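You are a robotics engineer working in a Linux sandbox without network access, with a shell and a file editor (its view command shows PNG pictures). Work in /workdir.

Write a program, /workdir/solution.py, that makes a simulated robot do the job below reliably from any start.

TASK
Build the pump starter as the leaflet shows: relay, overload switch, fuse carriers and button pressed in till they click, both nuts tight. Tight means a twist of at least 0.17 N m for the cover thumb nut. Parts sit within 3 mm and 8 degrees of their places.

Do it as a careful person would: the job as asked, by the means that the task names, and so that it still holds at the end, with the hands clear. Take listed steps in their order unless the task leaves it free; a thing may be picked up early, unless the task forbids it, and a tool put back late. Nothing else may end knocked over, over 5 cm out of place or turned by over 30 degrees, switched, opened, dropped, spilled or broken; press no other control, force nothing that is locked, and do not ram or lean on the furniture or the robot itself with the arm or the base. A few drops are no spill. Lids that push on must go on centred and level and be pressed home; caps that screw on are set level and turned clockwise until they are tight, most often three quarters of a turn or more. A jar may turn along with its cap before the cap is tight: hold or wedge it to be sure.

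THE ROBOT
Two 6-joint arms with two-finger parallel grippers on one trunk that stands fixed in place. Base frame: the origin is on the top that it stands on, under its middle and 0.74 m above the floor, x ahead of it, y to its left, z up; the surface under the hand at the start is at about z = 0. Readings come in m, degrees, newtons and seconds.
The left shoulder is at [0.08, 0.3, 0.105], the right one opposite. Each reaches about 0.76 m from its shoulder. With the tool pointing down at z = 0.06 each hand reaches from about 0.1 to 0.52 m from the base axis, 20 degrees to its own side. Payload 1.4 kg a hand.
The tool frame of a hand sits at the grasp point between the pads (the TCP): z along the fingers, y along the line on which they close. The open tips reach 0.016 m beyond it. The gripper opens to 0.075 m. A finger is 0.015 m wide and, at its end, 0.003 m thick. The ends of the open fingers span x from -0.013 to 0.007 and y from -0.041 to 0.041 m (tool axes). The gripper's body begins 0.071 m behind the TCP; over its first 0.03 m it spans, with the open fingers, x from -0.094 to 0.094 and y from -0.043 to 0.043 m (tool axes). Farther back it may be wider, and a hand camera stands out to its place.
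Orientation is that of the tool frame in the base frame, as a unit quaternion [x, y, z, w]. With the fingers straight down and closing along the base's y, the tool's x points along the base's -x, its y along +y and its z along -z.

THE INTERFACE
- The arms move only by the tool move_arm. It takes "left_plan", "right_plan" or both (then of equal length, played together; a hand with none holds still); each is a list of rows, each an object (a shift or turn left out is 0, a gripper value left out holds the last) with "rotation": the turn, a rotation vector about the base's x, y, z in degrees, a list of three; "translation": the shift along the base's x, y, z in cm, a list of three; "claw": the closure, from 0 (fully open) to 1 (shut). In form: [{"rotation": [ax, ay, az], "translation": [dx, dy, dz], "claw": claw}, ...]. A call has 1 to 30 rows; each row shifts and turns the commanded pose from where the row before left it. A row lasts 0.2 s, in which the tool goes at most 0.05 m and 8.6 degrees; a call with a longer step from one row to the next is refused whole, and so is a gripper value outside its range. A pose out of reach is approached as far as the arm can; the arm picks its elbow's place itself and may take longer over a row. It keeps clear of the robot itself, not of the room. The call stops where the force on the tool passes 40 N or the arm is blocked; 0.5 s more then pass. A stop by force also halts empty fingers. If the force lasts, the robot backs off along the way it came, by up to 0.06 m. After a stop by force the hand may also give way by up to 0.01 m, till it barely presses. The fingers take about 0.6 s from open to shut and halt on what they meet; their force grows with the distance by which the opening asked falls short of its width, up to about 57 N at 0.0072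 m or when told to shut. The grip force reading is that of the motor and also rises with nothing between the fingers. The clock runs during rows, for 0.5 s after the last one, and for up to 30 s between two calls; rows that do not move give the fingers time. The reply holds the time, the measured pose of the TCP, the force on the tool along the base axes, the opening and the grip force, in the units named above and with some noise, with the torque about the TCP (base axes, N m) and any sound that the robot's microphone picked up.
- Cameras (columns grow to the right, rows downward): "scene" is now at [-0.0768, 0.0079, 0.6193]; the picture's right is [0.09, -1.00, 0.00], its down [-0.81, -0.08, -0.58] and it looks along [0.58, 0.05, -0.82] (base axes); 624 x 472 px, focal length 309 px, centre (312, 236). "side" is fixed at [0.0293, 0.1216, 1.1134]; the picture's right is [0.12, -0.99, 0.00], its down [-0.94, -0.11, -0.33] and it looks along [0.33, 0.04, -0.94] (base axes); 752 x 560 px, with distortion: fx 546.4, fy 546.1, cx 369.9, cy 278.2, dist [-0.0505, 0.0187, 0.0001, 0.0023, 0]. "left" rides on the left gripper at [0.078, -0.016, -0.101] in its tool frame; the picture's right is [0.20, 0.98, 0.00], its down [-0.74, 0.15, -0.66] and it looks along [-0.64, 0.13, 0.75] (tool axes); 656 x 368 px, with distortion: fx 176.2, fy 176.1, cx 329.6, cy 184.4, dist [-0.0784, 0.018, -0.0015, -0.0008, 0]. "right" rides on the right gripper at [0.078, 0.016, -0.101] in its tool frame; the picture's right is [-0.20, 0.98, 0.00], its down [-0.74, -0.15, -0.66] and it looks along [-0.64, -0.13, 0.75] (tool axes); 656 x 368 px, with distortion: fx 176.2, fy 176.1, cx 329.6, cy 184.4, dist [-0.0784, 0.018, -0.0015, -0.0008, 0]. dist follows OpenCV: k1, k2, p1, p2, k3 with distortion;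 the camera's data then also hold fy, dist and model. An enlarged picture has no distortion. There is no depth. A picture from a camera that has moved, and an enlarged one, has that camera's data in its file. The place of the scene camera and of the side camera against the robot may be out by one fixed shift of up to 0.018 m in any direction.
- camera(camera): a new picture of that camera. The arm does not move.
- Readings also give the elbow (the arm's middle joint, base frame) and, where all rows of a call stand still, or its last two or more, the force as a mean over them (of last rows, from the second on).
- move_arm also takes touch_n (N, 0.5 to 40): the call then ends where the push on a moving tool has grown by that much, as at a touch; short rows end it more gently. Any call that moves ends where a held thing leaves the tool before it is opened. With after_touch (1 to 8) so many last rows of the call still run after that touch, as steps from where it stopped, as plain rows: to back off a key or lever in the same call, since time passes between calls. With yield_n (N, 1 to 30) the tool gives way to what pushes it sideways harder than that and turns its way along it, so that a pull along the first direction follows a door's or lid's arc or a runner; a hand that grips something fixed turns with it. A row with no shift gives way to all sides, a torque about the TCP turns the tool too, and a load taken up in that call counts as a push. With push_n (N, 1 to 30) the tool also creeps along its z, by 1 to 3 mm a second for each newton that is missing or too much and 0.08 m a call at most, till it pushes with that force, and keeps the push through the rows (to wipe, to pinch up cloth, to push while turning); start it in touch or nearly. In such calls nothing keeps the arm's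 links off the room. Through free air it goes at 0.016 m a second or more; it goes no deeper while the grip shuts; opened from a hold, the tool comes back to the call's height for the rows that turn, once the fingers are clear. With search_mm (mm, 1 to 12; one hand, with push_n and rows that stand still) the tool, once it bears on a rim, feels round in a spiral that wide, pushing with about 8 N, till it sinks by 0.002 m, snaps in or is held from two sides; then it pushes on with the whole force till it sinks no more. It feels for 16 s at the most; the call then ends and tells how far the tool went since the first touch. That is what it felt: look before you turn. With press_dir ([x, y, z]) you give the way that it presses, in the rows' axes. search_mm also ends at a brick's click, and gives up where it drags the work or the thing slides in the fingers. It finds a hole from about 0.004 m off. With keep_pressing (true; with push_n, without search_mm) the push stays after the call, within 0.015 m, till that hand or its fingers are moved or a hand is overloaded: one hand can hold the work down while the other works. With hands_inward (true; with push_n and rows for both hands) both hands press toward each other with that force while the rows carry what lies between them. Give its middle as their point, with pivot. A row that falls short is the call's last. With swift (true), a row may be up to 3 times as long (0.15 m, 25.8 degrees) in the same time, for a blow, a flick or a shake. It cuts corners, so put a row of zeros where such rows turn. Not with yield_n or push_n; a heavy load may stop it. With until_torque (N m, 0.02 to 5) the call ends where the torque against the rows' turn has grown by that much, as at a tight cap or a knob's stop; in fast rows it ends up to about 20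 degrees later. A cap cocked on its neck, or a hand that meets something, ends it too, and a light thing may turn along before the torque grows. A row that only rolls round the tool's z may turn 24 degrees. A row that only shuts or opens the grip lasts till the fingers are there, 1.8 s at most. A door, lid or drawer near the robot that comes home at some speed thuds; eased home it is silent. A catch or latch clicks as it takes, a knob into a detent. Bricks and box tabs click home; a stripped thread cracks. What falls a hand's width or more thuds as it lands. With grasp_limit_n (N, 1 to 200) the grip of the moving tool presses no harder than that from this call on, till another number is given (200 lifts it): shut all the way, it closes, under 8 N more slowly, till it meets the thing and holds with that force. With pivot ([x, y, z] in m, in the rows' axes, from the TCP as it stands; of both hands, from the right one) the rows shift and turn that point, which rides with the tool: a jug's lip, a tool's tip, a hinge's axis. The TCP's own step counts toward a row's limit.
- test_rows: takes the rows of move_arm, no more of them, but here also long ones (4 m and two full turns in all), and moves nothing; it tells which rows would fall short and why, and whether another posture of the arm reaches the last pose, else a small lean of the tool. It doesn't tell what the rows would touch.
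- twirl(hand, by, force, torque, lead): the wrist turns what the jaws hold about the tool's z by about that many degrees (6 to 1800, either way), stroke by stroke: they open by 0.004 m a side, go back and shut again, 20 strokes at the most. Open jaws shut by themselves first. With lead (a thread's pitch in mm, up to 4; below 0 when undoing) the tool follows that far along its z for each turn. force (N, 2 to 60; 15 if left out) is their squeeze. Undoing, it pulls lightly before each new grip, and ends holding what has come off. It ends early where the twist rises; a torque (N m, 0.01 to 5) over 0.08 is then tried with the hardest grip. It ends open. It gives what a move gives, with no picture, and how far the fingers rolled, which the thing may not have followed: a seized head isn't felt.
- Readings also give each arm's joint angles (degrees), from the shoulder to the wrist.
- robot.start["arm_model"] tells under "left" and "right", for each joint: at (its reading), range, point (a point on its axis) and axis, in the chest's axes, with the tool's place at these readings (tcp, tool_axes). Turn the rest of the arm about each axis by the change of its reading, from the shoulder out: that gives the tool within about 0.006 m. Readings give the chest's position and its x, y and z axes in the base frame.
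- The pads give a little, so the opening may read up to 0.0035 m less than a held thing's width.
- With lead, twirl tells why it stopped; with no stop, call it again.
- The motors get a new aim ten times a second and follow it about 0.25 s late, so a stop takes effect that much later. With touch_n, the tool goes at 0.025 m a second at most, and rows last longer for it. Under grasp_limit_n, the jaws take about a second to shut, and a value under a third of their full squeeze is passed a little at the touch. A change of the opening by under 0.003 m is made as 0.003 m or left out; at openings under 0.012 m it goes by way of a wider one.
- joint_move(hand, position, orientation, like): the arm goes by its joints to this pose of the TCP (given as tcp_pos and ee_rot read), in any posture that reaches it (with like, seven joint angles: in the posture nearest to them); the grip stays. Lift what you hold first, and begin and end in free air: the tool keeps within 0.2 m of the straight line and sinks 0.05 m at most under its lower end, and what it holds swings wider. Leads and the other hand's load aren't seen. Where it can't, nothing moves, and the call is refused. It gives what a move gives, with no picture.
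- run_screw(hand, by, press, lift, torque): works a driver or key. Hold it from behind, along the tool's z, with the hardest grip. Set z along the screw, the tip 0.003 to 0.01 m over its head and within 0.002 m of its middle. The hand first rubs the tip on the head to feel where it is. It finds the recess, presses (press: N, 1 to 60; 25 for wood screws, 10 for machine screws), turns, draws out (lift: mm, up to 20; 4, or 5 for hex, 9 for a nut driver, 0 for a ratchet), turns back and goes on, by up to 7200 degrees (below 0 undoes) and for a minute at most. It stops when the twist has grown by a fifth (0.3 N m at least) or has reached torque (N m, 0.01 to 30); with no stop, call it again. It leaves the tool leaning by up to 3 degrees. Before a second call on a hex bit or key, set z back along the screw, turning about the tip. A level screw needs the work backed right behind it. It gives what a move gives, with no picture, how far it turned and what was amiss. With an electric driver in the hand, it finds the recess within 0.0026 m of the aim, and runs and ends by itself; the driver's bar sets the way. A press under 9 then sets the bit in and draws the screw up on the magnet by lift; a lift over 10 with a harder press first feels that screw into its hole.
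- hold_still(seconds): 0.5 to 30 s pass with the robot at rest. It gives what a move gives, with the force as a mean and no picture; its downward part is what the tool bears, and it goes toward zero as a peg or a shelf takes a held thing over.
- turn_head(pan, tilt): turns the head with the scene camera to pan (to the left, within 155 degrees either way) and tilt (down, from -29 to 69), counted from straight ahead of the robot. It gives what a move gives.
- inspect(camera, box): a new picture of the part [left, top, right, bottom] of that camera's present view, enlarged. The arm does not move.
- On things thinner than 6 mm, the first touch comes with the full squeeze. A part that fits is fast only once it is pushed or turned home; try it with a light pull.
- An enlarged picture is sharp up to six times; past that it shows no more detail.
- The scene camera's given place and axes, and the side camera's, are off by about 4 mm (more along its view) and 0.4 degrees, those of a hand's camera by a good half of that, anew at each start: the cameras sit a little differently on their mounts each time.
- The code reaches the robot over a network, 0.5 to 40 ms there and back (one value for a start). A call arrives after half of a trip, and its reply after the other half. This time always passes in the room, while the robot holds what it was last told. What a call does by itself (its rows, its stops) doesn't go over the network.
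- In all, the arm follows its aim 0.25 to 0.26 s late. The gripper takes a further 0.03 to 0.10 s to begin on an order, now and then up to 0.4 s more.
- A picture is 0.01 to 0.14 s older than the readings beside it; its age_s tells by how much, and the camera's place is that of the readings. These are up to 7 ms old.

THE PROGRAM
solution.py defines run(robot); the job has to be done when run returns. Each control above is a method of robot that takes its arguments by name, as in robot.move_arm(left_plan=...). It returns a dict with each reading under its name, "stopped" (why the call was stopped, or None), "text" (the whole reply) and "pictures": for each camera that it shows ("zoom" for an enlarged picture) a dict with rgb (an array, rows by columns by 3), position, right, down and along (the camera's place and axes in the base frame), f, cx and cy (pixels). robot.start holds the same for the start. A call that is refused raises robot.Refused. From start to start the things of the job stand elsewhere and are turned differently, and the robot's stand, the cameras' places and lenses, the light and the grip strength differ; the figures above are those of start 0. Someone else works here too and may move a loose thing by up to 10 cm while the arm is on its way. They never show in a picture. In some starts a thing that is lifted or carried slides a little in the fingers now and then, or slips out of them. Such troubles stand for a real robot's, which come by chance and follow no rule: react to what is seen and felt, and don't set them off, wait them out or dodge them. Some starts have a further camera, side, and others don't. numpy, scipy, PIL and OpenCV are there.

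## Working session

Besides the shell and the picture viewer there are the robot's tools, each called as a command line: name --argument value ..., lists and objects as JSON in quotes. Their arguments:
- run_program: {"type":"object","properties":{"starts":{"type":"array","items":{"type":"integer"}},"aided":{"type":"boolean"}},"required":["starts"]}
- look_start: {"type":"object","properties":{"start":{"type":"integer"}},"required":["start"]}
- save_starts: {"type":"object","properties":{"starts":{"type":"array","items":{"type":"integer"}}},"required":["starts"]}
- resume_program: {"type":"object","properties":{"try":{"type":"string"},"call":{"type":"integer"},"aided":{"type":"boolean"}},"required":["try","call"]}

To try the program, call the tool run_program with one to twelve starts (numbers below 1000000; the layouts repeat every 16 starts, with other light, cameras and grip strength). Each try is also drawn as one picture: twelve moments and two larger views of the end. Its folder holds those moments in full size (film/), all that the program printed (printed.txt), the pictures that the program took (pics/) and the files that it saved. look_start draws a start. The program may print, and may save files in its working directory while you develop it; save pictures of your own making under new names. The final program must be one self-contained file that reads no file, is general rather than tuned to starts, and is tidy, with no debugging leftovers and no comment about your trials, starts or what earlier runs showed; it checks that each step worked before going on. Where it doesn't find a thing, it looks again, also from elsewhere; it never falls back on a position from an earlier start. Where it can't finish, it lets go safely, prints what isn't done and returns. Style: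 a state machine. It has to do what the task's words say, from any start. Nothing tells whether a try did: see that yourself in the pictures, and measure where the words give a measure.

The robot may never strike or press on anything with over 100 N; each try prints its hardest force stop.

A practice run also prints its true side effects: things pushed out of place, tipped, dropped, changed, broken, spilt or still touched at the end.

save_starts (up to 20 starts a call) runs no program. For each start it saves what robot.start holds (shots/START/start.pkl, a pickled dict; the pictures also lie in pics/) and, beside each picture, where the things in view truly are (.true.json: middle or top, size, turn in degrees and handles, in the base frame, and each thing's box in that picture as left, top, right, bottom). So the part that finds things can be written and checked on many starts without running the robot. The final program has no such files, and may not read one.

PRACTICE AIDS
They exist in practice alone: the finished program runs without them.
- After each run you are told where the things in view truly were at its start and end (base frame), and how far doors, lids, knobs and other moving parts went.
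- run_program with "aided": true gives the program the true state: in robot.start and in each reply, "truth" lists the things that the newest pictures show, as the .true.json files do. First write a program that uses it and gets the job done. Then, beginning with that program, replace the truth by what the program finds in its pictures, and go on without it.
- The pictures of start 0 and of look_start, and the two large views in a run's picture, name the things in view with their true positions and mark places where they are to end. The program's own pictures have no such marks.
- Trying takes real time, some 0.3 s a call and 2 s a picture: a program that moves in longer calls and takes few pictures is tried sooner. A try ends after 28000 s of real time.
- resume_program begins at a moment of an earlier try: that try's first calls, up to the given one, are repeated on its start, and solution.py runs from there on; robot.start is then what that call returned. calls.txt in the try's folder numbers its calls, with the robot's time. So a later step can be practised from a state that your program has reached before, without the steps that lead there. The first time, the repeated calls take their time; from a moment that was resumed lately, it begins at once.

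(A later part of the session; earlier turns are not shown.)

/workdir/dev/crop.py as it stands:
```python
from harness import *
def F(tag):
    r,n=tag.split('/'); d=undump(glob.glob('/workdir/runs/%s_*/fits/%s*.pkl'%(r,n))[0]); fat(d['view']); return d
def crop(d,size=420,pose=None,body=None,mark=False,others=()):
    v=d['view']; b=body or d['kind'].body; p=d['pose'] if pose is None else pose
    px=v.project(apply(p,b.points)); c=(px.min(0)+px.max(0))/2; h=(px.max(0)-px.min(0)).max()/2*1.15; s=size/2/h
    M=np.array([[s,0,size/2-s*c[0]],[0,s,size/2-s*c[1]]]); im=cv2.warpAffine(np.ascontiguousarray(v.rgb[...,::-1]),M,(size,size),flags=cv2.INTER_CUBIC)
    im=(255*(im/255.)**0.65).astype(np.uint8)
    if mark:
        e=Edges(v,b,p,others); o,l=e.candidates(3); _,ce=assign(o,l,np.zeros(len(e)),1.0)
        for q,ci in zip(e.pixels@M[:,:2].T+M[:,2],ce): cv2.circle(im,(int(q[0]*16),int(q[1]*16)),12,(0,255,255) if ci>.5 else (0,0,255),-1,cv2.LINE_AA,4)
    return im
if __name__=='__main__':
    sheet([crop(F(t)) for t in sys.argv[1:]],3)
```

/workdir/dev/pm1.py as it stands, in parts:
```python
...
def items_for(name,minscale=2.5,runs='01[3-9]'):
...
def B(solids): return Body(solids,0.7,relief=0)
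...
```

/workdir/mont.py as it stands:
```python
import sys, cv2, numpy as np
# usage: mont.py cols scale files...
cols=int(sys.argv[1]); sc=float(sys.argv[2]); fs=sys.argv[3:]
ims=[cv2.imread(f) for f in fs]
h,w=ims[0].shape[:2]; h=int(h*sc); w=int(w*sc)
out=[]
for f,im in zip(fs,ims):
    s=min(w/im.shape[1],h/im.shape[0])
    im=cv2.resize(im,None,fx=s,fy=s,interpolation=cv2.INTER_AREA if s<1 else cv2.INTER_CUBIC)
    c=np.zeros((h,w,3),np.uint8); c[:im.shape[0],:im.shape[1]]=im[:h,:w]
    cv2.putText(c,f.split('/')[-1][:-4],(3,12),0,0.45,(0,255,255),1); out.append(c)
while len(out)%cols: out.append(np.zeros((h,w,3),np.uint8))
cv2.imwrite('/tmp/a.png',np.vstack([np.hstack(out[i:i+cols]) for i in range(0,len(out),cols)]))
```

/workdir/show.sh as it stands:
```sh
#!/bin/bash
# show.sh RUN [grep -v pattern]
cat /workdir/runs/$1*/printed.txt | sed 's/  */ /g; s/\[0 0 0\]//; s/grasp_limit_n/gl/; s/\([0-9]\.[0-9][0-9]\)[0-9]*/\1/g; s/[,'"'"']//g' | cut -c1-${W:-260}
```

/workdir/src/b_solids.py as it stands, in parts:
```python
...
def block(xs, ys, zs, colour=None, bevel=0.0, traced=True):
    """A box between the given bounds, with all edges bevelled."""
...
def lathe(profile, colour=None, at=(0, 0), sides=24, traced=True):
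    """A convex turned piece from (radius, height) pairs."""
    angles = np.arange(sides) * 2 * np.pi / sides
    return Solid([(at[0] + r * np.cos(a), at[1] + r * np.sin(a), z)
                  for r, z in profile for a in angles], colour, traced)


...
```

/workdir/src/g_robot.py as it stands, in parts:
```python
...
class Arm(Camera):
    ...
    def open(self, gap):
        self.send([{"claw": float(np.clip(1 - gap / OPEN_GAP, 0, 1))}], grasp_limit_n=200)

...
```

```bash
cd /workdir; W=220 ./show.sh 024 | grep -v '^ #' | grep -v ' fit '; r=runs/024_start0; python mont.py 2 0.8 $r/head_a.png $r/head_b.png $r/hand_a.png $r/hand_b.png
```

```text
grip [ -1.33 0.18 11.61 -42.62 -159.98 5.65] T [-67. 0. 89.5 0. 0. 120. ]
ABOVE 0 0 [ 0.49 -0.18 18.21 -0.02 -0.12 -0.02]
RESULT 0 0 [ 0.9 -1.2 6.6 -0.35 -1.02 -0.05] [ 0.9 -1.2 6.6 -0.35 -1.02 -0.05]
grip [ -0.79 0.05 11.09 -41.42 -156.21 7.11]
ABOVE 1.2 0 [ 1.07 0.3 17.57 0.17 -0.01 0.05]
RESULT 1.2 0 [ 2.16 0.05 16.01 -0.1 -1.4 -0.02] [ 2.16 0.05 16.01 -0.1 -1.4 -0.02]
grip [ -0.59 -0.05 10.74 -41.18 -156.32 6.94]
ABOVE -1.2 0 [-1.47 -0.21 18.2 0.05 0.09 -0.03]
RESULT -1.2 0 [ 0.15 -1.28 7.46 -0.34 -0.94 -0.1 ] [ 0.15 -1.28 7.46 -0.34 -0.94 -0.1 ]
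grip [ -0.32 -0.04 10.66 -40.2 -153.63 8.42]
ABOVE 0 1.2 [-0.11 1.26 19.65 0.04 -0. -0.06]
RESULT 0 1.2 [ 0.77 1.18 15.95 -0.26 -1.64 0.01] [ 0.77 1.18 15.95 -0.26 -1.64 0.01]
grip [ -0.69 0.04 11.29 -40.19 -153.77 8.14]
ABOVE 0 -1.2 [ 0.41 -0.53 19.33 0.3 -0.23 0.09]
RESULT 0 -1.2 [ 0.62 -0.81 7.09 0.21 -0.42 -0.02] [ 0.62 -0.81 7.09 0.21 -0.42 -0.02]
grip [ -0.53 0.1 11.19 -39.58 -152.18 8.81]
ABOVE 2.4 0 [ 2.47 -0.39 18.44 -0.18 -0.24 -0.08]
RESULT 2.4 0 [ 3.77 -0.67 15.66 -0.42 -1.54 -0.09] [ 3.77 -0.67 15.66 -0.42 -1.54 -0.09]
grip [ -0.53 0.1 11.19 -39.58 -152.18 8.81]
ABOVE -2.4 0 [-2.27 -0.02 18.15 0.07 -0.03 -0.05]
RESULT -2.4 0 [ 0.06 -1.92 6.94 -0.29 -0.86 -0.08] [ 0.06 -1.92 6.94 -0.29 -0.86 -0.08]
grip [ -0.53 0.1 11.19 -39.58 -152.18 8.81]
ABOVE 0 2.4 [-0.13 2.33 17.93 0.06 -0.01 -0.17]
RESULT 0 2.4 [ 2.11 1.53 15.76 -0.24 -1.43 0.06] [ 2.11 1.53 15.76 -0.24 -1.43 0.06]
grip [ -0.53 0.1 11.19 -39.58 -152.18 8.81]
ABOVE 0 -2.4 [-0.23 -2.74 18.75 0.1 -0.38 -0.09]
RESULT 0 -2.4 [ 0.14 -2.25 7.34 -0.17 -0.41 -0.32] [ 0.14 -2.25 7.34 -0.17 -0.41 -0.32]
grip [ -0.53 0.1 11.19 -39.58 -152.18 8.81]
END 162s calls 171
 
```

View /tmp/a.png

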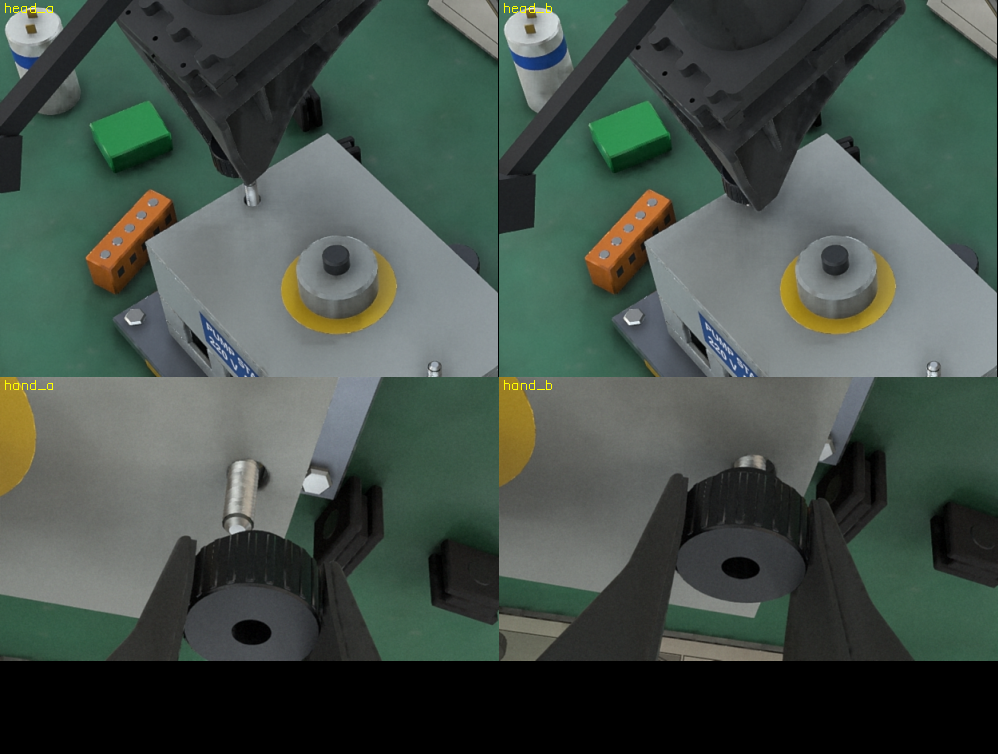

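```bash
cd /workdir; W=200 ./show.sh 024 | tail -32; f=runs/024_start0/fits; python mont.py 3 0.6 $(ls $f/*.jpg | awk -F_ '{if(!s[$2]++)print}' | tail -9)
```

```text
grip [ -0.53 0.1 11.19 -39.58 -152.18 8.81]
 #152 l n1 [-4.2 -1.9 1.5] -> t243 [372.2 141.2 112.2] F [6.1 -0.6 2.4] T [-0.05 -0.02 -0.13] g22.4/45 
 #153 l n1 [-0.9 3.3 -0.1] -> t244 [370.9 143.9 112. ] F [4.5 -2.6 1.3] T [0.03 0.01 0.04] g22.4/46 
 #154 l n3 [ 0.7 -2.8 -0. ] -> t245 [372. 141.9 111.8] F [-4.4 2.6 -2.2] T [-0.06 0.04 -0.11] g22.4/46 
 #155 l n2 [-0.3 1.4 0.2] -> t246 [371.6 142.9 111.6] F [-0.1 -0.1 -0.2] T [0.07 -0.01 0.0] g22.4/46 
ABOVE -2.4 0 [-2.27 -0.02 18.15 0.07 -0.03 -0.05]
 #156 l n18 [ -1.6 -2.7 -20.2] -> t250 [372.4 138.8 100.2] F [2.1 -0.7 5.5] T [0.04 -0.06 -0.06] g22.4/46 
RESULT -2.4 0 [ 0.06 -1.92 6.94 -0.29 -0.86 -0.08] [ 0.06 -1.92 6.94 -0.29 -0.86 -0.08]
 #157 l n10 [ 2.1 3.9 26.5] -> t253 [370.6 142.7 115.9] F [1.9 -1.8 1.2] T [0.01 -0.03 0.08] g22.4/46 
 fit 0158_7_thumb 0.77 [ 0.13 0.08 -0.2 1.39 1.57 0. ] 
grip [ -0.53 0.1 11.19 -39.58 -152.18 8.81]
 #159 l n1 [ 4.7 0.8 -3.1] -> t254 [373.7 144.8 116.1] F [-2.2 -0.6 -1.1] T [0.03 0.04 0.04] g22.4/46 
 #160 l n1 [-0.6 0.3 -4.2] -> t254 [376. 144.3 114.6] F [0.6 0.1 1.8] T [0.03 0.0 0.07] g22.4/46 
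 #161 l n3 [-2.2 -1.1 -2.6] -> t256 [374. 144.1 111. ] F [0.0 -0.1 0.5] T [0.01 0.0 -0.02] g22.4/46 
ABOVE 0 2.4 [-0.13 2.33 17.93 0.06 -0.01 -0.17]
 #162 l n16 [ -0.4 -1.1 -18. ] -> t259 [375.4 142. 108.8] F [-3.4 3.3 8.5] T [-0.1 0.01 -0.07] g22.4/46 
RESULT 0 2.4 [ 2.11 1.53 15.76 -0.24 -1.43 0.06] [ 2.11 1.53 15.76 -0.24 -1.43 0.06]
 #163 l n6 [ 1.6 3. 17.7] -> t261 [375.1 144.2 109.9] F [-2.8 1.3 -1.1] T [-0.03 -0.05 0.02] g22.4/46 
 fit 0164_8_thumb 0.76 [ 0.33 0.05 -0.33 1.54 1.49 -0.02] 
grip [ -0.53 0.1 11.19 -39.58 -152.18 8.81]
 #165 l n1 [-2.6 -6.5 1.6] -> t262 [372.5 139.2 110.3] F [0.2 0.7 -0.5] T [0.0 -0.04 -0.03] g22.4/46 
 #166 l n1 [0.3 0.1 4.8] -> t263 [373.4 139.5 112.9] F [1.8 -0.9 -1.1] T [-0.02 -0.02 0.1] g22.4/46 
 #167 l n2 [-0.5 -0.1 -2.1] -> t264 [373. 138.5 112.5] F [3.1 0.1 1.1] T [-0.01 0.06 -0.01] g22.4/46 
 #168 l n3 [ 0.8 2.4 -0.4] -> t265 [372.9 140. 112.2] F [0.2 -1.9 2.5] T [0.04 0.08 0.09] g22.4/45 
ABOVE 0 -2.4 [-0.23 -2.74 18.75 0.1 -0.38 -0.09]
 #169 l n18 [ -0.2 -0.8 -20.8] -> t269 [373.4 140.1 100.4] F [3.5 -4.2 6.7] T [0.45 -0.03 0.09] g22.4/46 
RESULT 0 -2.4 [ 0.14 -2.25 7.34 -0.17 -0.41 -0.32] [ 0.14 -2.25 7.34 -0.17 -0.41 -0.32]
 #170 l n9 [ 0.2 0.6 26.4] -> t271 [373.4 140.4 101.3] F [-6.0 1.0 -12.5] T [0.06 -0.13 0.01] g22.4/45 
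 fit 0171_9_thumb 0.73 [-0.09 0.16 -0.01 0.91 0.24 -0.02] 
grip [ -0.53 0.1 11.19 -39.58 -152.18 8.81]
END 162s calls 171
 
```

View /tmp/a.png

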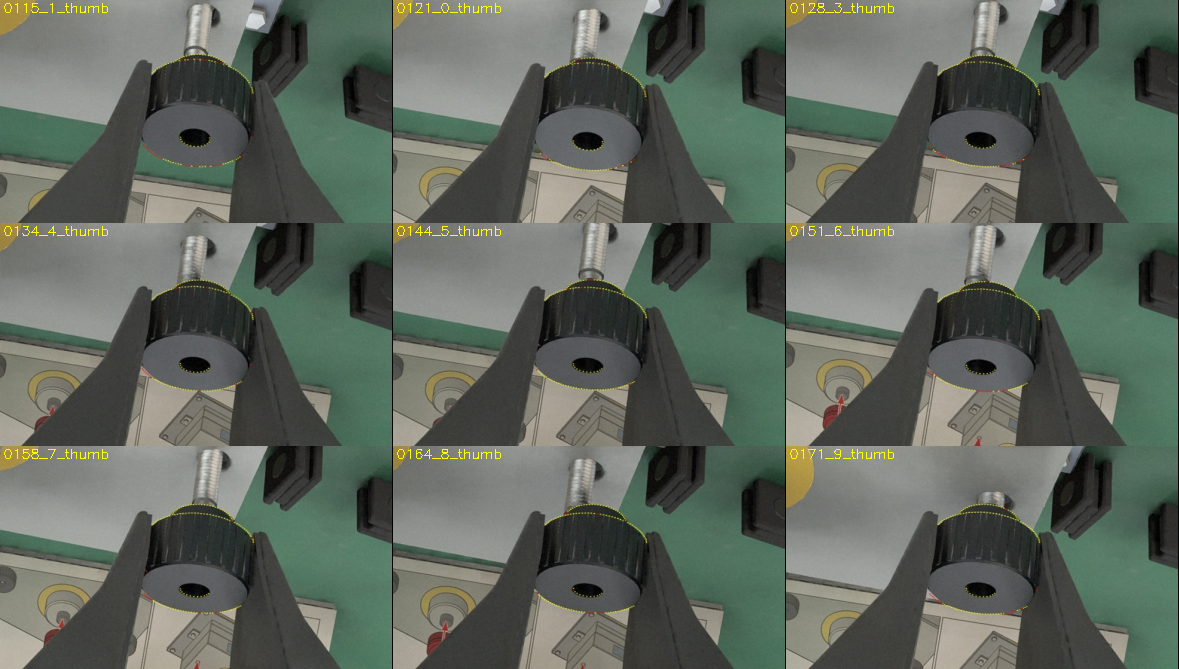

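```bash
cd /workdir; cat dev/pm1.py; cat src/b_solids.py | sed -n 1,129p; python - <<'E'
import cv2
a=cv2.imread('runs/024_start0/hand_a.png'); b=cv2.imread('runs/024_start0/hand_b.png')
import numpy as np
f=lambda im:cv2.resize((255*(im[80:330,200:440]/255.)**0.6).astype(np.uint8),None,fx=2,fy=2,interpolation=cv2.INTER_CUBIC)
cv2.imwrite('/tmp/a.png',np.hstack([f(a),f(b)]))
E
```

```text
from crop import *
def items_for(name,minscale=2.5,runs='01[3-9]'):
    out=[]
    for f in sorted(glob.glob('/workdir/runs/%s_*/fits/*_%s.pkl'%(runs,name))):
        d=undump(f); v=d['view']; sc=v.focal[0]/v.depth(d['pose'][:3,3])
        if d['merit']<0.55 or sc<minscale or not v.shows(v.project(apply(d['pose'],d['kind'].body.points))).all(): continue
        fat(v); oth=d['others']+[(k.body,p) for k,p in d['things'] if not (k is d['kind'] and norm(p[:3,3]-d['start'][:3,3])<12)]
        oth+=[(PALMS[s],t) for s,t,g,h,gr in d['arms']]
        out.append([v,d['pose'],v.among(oth),f.split('/')[-3][:3]+'/'+f.split('/')[-1][:6]])
    return out
def B(solids): return Body(solids,0.7,relief=0)
def lab(P,top): return block((-P['lx'],P['lx']),(-P['ly'],P['ly']),(top-.01,top+P['lt']),WHITE)
M={
'termi':(lambda P:B([case((P['x'],P['y'],P['z']),ORANGE,P['b'])]+[s for x in(-2,-1,0,1,2) for s in (lathe([(P['r'],P['z']-.01),(P['r'],P['z']+P['h'])],STEEL,(x*P['p'],0),16),block((x*P['p']-P['w'],x*P['p']+P['w']),(-P['y']-.01,P['y']+.01),(P['z0'],P['z1']),BLACK))]),dict(x=27,y=8,z=11,b=1,r=2.55,h=.5,p=10,w=2.25,z0=-.5,z1=4.7),('x','w','z0','z1')),
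'relay':(lambda P:B([case((P['x'],P['y'],P['z']),BLUE,P['b']),lab(P,P['z'])]),dict(x=11,y=14,z=19,b=1,lx=7.2,ly=10.1,lt=.3),('z',)),
'overl':(lambda P:B([case((P['x'],P['y'],P['z']),YELLOW,P['b']),lathe([(P['r'],P['z']-.02),(P['r'],P['h']-.4),(P['r']-.4,P['h'])],BLACK,sides=24)]),dict(x=9,y=16,z=17,b=1,r=4.3,h=22),('y',)),
'fuse':(lambda P:B([case((P['x'],P['y'],P['z']),GREEN,P['b']),lab(P,P['z'])]),dict(x=7,y=18,z=15,b=1,lx=3.2,ly=11.4,lt=.3),('y',)),
'capac':(lambda P:B([lathe([(P['r']-P['b'],-P['z']),(P['r'],P['b']-P['z']),(P['r'],P['z']-P['b']),(P['r']-P['b'],P['z'])],WHITE,sides=48),lathe([(P['r']+.01,P['z0']),(P['r']+.01,P['z1'])],BLUE,sides=48),block((-8,8),(-8,8),(27,34))]),dict(r=15,z=27,b=1.2,z0=9,z1=18.7),('r',)),
'gromm':(lambda P:B([block((-P['x'],P['x']),(s*P['yi'],s*P['y']),(-P['z'],P['z']),BLACK,P['b']) for s in(-1,1)]+[block((-P['cx'],P['cx']),(-3.5,3.5),(P['z0'],P['z1']),BLACK,P['cb'])]),dict(x=13,y=6,z=11.5,yi=2.2,b=.8,cx=10,z0=-8.5,z1=11.4,cb=.6),('x',)),
}
if __name__=='__main__':
  for name in sys.argv[1:]:
    build,P,fixed=M[name]; it=items_for(name); tags=[i.pop() for i in it]; print(name,len(it))
    for _ in range(2): P=bundle(build,P,it,fixed,rounds=(4,3))
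    ims=[crop(dict(view=v,kind=None,pose=p),330,body=build(P),mark=True,others=o) for v,p,o in it[:12]]
    sheet(ims,4,'/tmp/%s.png'%name)
# --------------------------------------------------------------------------------------------
# Models: bodies made of convex solids
# --------------------------------------------------------------------------------------------


class Solid:
    """A convex piece of one colour. One without a colour only hides what lies behind it."""

    def __init__(self, points, colour=None, traced=True):
        self.points = np.asarray(points, float)
        self.colour = None if colour is None else np.array(colour, float)
        hull = ConvexHull(self.points)
        _, first, face = np.unique(hull.equations.round(4) + 0.0, axis=0,
                                   return_index=True, return_inverse=True)
        self.planes, self.triangles = hull.equations[first], self.points[hull.simplices]
        self.edges = []
        if traced and colour is not None:
            for i, neighbours in enumerate(hull.neighbors):
                for k, j in enumerate(neighbours):
                    if i < j and face[i] != face[j]:
                        self.edges.append((*np.delete(hull.simplices[i], k), face[i], face[j]))

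    def distance(self, points):
        """A lower bound of each point's distance from the solid; negative inside."""
        return (points @ self.planes[:, :3].T + self.planes[:, 3]).max(1)

    def entry(self, origin, rays):
        """How far along each ray the solid begins (infinity for a miss), and the face there."""
        slope = rays @ self.planes[:, :3].T
        slope[np.abs(slope) < 1e-12] = 1e-12
        reach = -(self.planes[:, :3] @ origin + self.planes[:, 3]) / slope
        entering = np.where(slope < 0, reach, -np.inf)
        face = entering.argmax(1)
        near = entering[np.arange(len(rays)), face]
        far = np.where(slope > 0, reach, np.inf).min(1)
        return np.where((near < far) & (near > 0), near, np.inf), face


class Body:
    """A rigid set of solids, with sample points along the edges that a picture may show.

    berth is the room that it needs beyond its own size when it moves. relief is how much lighter
    its upper faces are taken to be; without any, only outlines and changes of colour are edges.
    """

    def __init__(self, solids, spacing=1.0, berth=0.0, relief=0.36):
        self.solids, self.berth, self.relief = solids, berth, relief
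        self.points = np.vstack([s.points for s in solids])
        self.low, self.high = self.points.min(0), self.points.max(0)
        self.starts = np.cumsum([0] + [len(s.points) for s in solids])
        rows = []
        for solid, start in zip(solids, self.starts):
            for a, b, left, right in solid.edges:
                length = norm(solid.points[a] - solid.points[b])
                count = int(round(length / spacing + 0.1))
                rows += [(start + a, start + b, (k + 0.5) / count, *solid.planes[left, :3],
                          *solid.planes[right, :3]) for k in range(count)]
        rows = np.array(rows).reshape(-1, 9)
        self.ends, self.share = rows[:, :2].astype(int), rows[:, 2:3]
        self.tangents = self.points[self.ends[:, 1]] - self.points[self.ends[:, 0]]
        self.samples = self.points[self.ends[:, 0]] + self.share * self.tangents
        self.tangents /= norm(self.tangents, axis=1, keepdims=True)
        self.faces = rows[:, 3:6], rows[:, 6:9]

    def cloud(self, spacing):
        """Points about that far apart all over the outside."""
        points = [self.points]
        for a, b, c in np.vstack([solid.triangles for solid in self.solids]):
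            counts = [int(norm(side) / spacing * 1.5) + 2 for side in (b - a, c - a)]
            u, v = np.array(list(itertools.product(*(np.linspace(0, 1, n) for n in counts)))).T
            points.append((a + np.outer(u, b - a) + np.outer(v, c - a))[u + v < 1.001])
        points = np.vstack(points)
        points = points[np.all([solid.distance(points) > -0.2 for solid in self.solids], 0)]
        points = points[np.argsort(-points[:, 2], kind="stable")]
        return points[np.unique(np.floor(points / spacing), axis=0, return_index=True)[1]]


def clearance(pieces, cloud, enough=40.0):
    """The least room, up to enough, that moving (body, pose) pieces have from a cloud of points."""
    least = enough
    for body, pose in pieces:
        near = (cloud - pose[:3, 3]) @ pose[:3, :3]
        for axis in range(3):
            near = near[np.abs(near[:, axis] - (body.low[axis] + body.high[axis]) / 2)
                        < (body.high[axis] - body.low[axis]) / 2 + max(least, 0) + body.berth]
        if len(near):
            least = min(least, *(solid.distance(near).min() - body.berth for solid in body.solids))
    return least


def altitude(pieces):
    """The least room that (body, pose or poses) pieces have above the mat."""
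    return np.min([(pose[..., 2, :3] @ body.points.T).min(-1) + pose[..., 2, 3] - body.berth
                   for body, pose in pieces], 0)


def block(xs, ys, zs, colour=None, bevel=0.0, traced=True):
    """A box between the given bounds, with all edges bevelled."""
    corners = np.array(list(itertools.product(xs, ys, zs)), float)
    if bevel:
        inward = np.sign(corners.mean(0) - corners) * bevel
        corners = np.vstack([corners + inward * (1 - axis) for axis in (X, Y, Z)])
    return Solid(corners, colour, traced)


def lathe(profile, colour=None, at=(0, 0), sides=24, traced=True):
    """A convex turned piece from (radius, height) pairs."""
    angles = np.arange(sides) * 2 * np.pi / sides
    return Solid([(at[0] + r * np.cos(a), at[1] + r * np.sin(a), z)
                  for r, z in profile for a in angles], colour, traced)


def rim(outline, profile, colour):
    """A wall round an opening; outline(grow) gives its corners, profile (grow, height) pairs."""
    rings = [np.c_[outline(grow), np.full(len(outline(grow)), z)] for grow, z in profile]
    return [Solid([ring[j] for ring in rings for j in (i - 1, i)], colour)
            for i in range(len(rings[0]))]


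def oblong(x, y, half_x, half_y):
    signs = np.array([(-1, -1), (1, -1), (1, 1), (-1, 1)])
    return lambda grow: (x, y) + signs * (half_x + grow, half_y + grow)


def circle(x, y, radius, sides=24):
    angles = np.arange(sides) * 2 * np.pi / sides
    return lambda grow: (x, y) + (radius + grow) * np.c_[np.cos(angles), np.sin(angles)]
```

View /tmp/a.png

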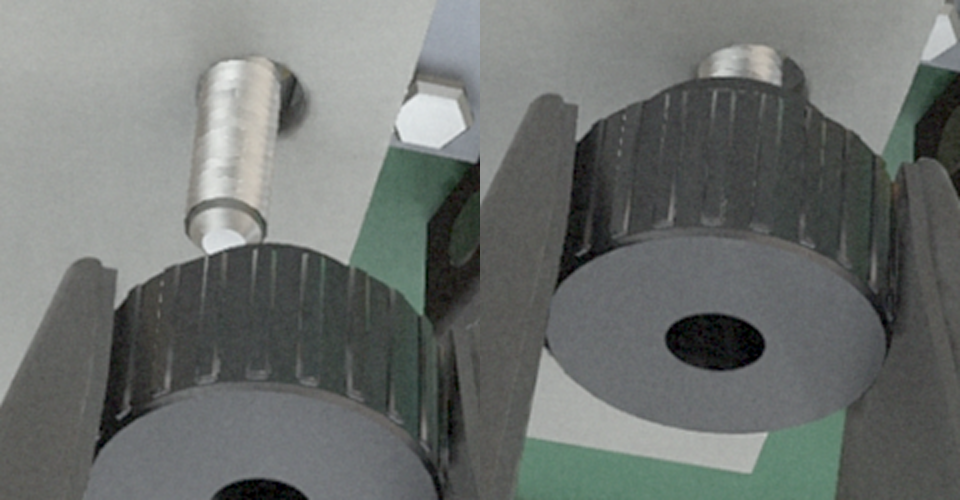

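```bash
cd /workdir/dev; python - <<'E'
import re
s=open('pm1.py').read()
s=s.replace("runs='01[3-9]'","runs='0[12][0-9]'")
s=s.replace("}\nif __name__","""'thumb':(lambda P:B([lathe([(P['r'],P['z0']),(P['r'],P['z1']-P['b']),(P['r']-P['b'],P['z1'])],(48,50,52),sides=48),lathe([(P['r']-P['b'],0),(P['r']-P['b'],P['z1']+.01)],(85,85,95),sides=48),lathe([(P['h'],-8.5),(P['h'],0)],BLACK,sides=32),lathe([(P['o'],0),(P['o'],P['z1']+.02)],(5,5,5),sides=24)]),dict(r=12,z0=-3,z1=8.5,b=.6,h=7,o=3.2),('z1',)),
'cover':(lambda P:B([block((-P['x'],P['x']),(-P['y'],P['y']),(P['z0'],20),GREY,0.4),lathe([(P['ring'],0),(P['ring'],20.01)],YELLOW,sides=48),lathe([(P['r'],20),(P['r'],P['h']-1),(P['r']-1,P['h'])],GREY,sides=48),lathe([(P['p'],P['h']-.01),(P['p'],P['ph']-.4),(P['p']-.4,P['ph'])],DARK,sides=24),block((-P['lx'],P['lx']),(-P['y']-.01,P['y']+.01),(P['l0'],P['l1']),BLUE),*(lathe([(P['o'],0),(P['o'],20.01)],(10,10,10),(s*P['s'],0),24) for s in(-1,1))]),dict(x=78,y=53,z0=-20,ring=25.9,r=18.1,h=34.3,p=6,ph=43,lx=35,l0=-12,l1=12,o=3.3,s=67),('x',)),
}
if __name__""")
s=s.replace("it=items_for(name)","it=items_for(name,1.2 if name=='cover' else 2.5)")
open('pm1.py','w').write(s)
E
export OMP_NUM_THREADS=1; python pm1.py thumb cover; cd ..; python mont.py 1 0.8 /tmp/thumb.png /tmp/cover.png
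```

```text
thumb 22
score 0.86 r=11.94 z0=-3.18 b=0.57 h=7.60 o=3.38
score 0.86 r=11.98 z0=-3.21 b=0.56 h=7.66 o=3.39
cover 53
score 0.78 y=53.03 z0=-20.36 ring=25.88 r=17.92 h=35.80 p=5.78 ph=43.73 lx=35.18 l0=-12.78 l1=11.28 o=3.96 s=66.76
score 0.77 y=53.03 z0=-20.36 ring=25.88 r=17.92 h=35.80 p=5.78 ph=43.73 lx=35.18 l0=-12.78 l1=11.28 o=3.96 s=66.76
```

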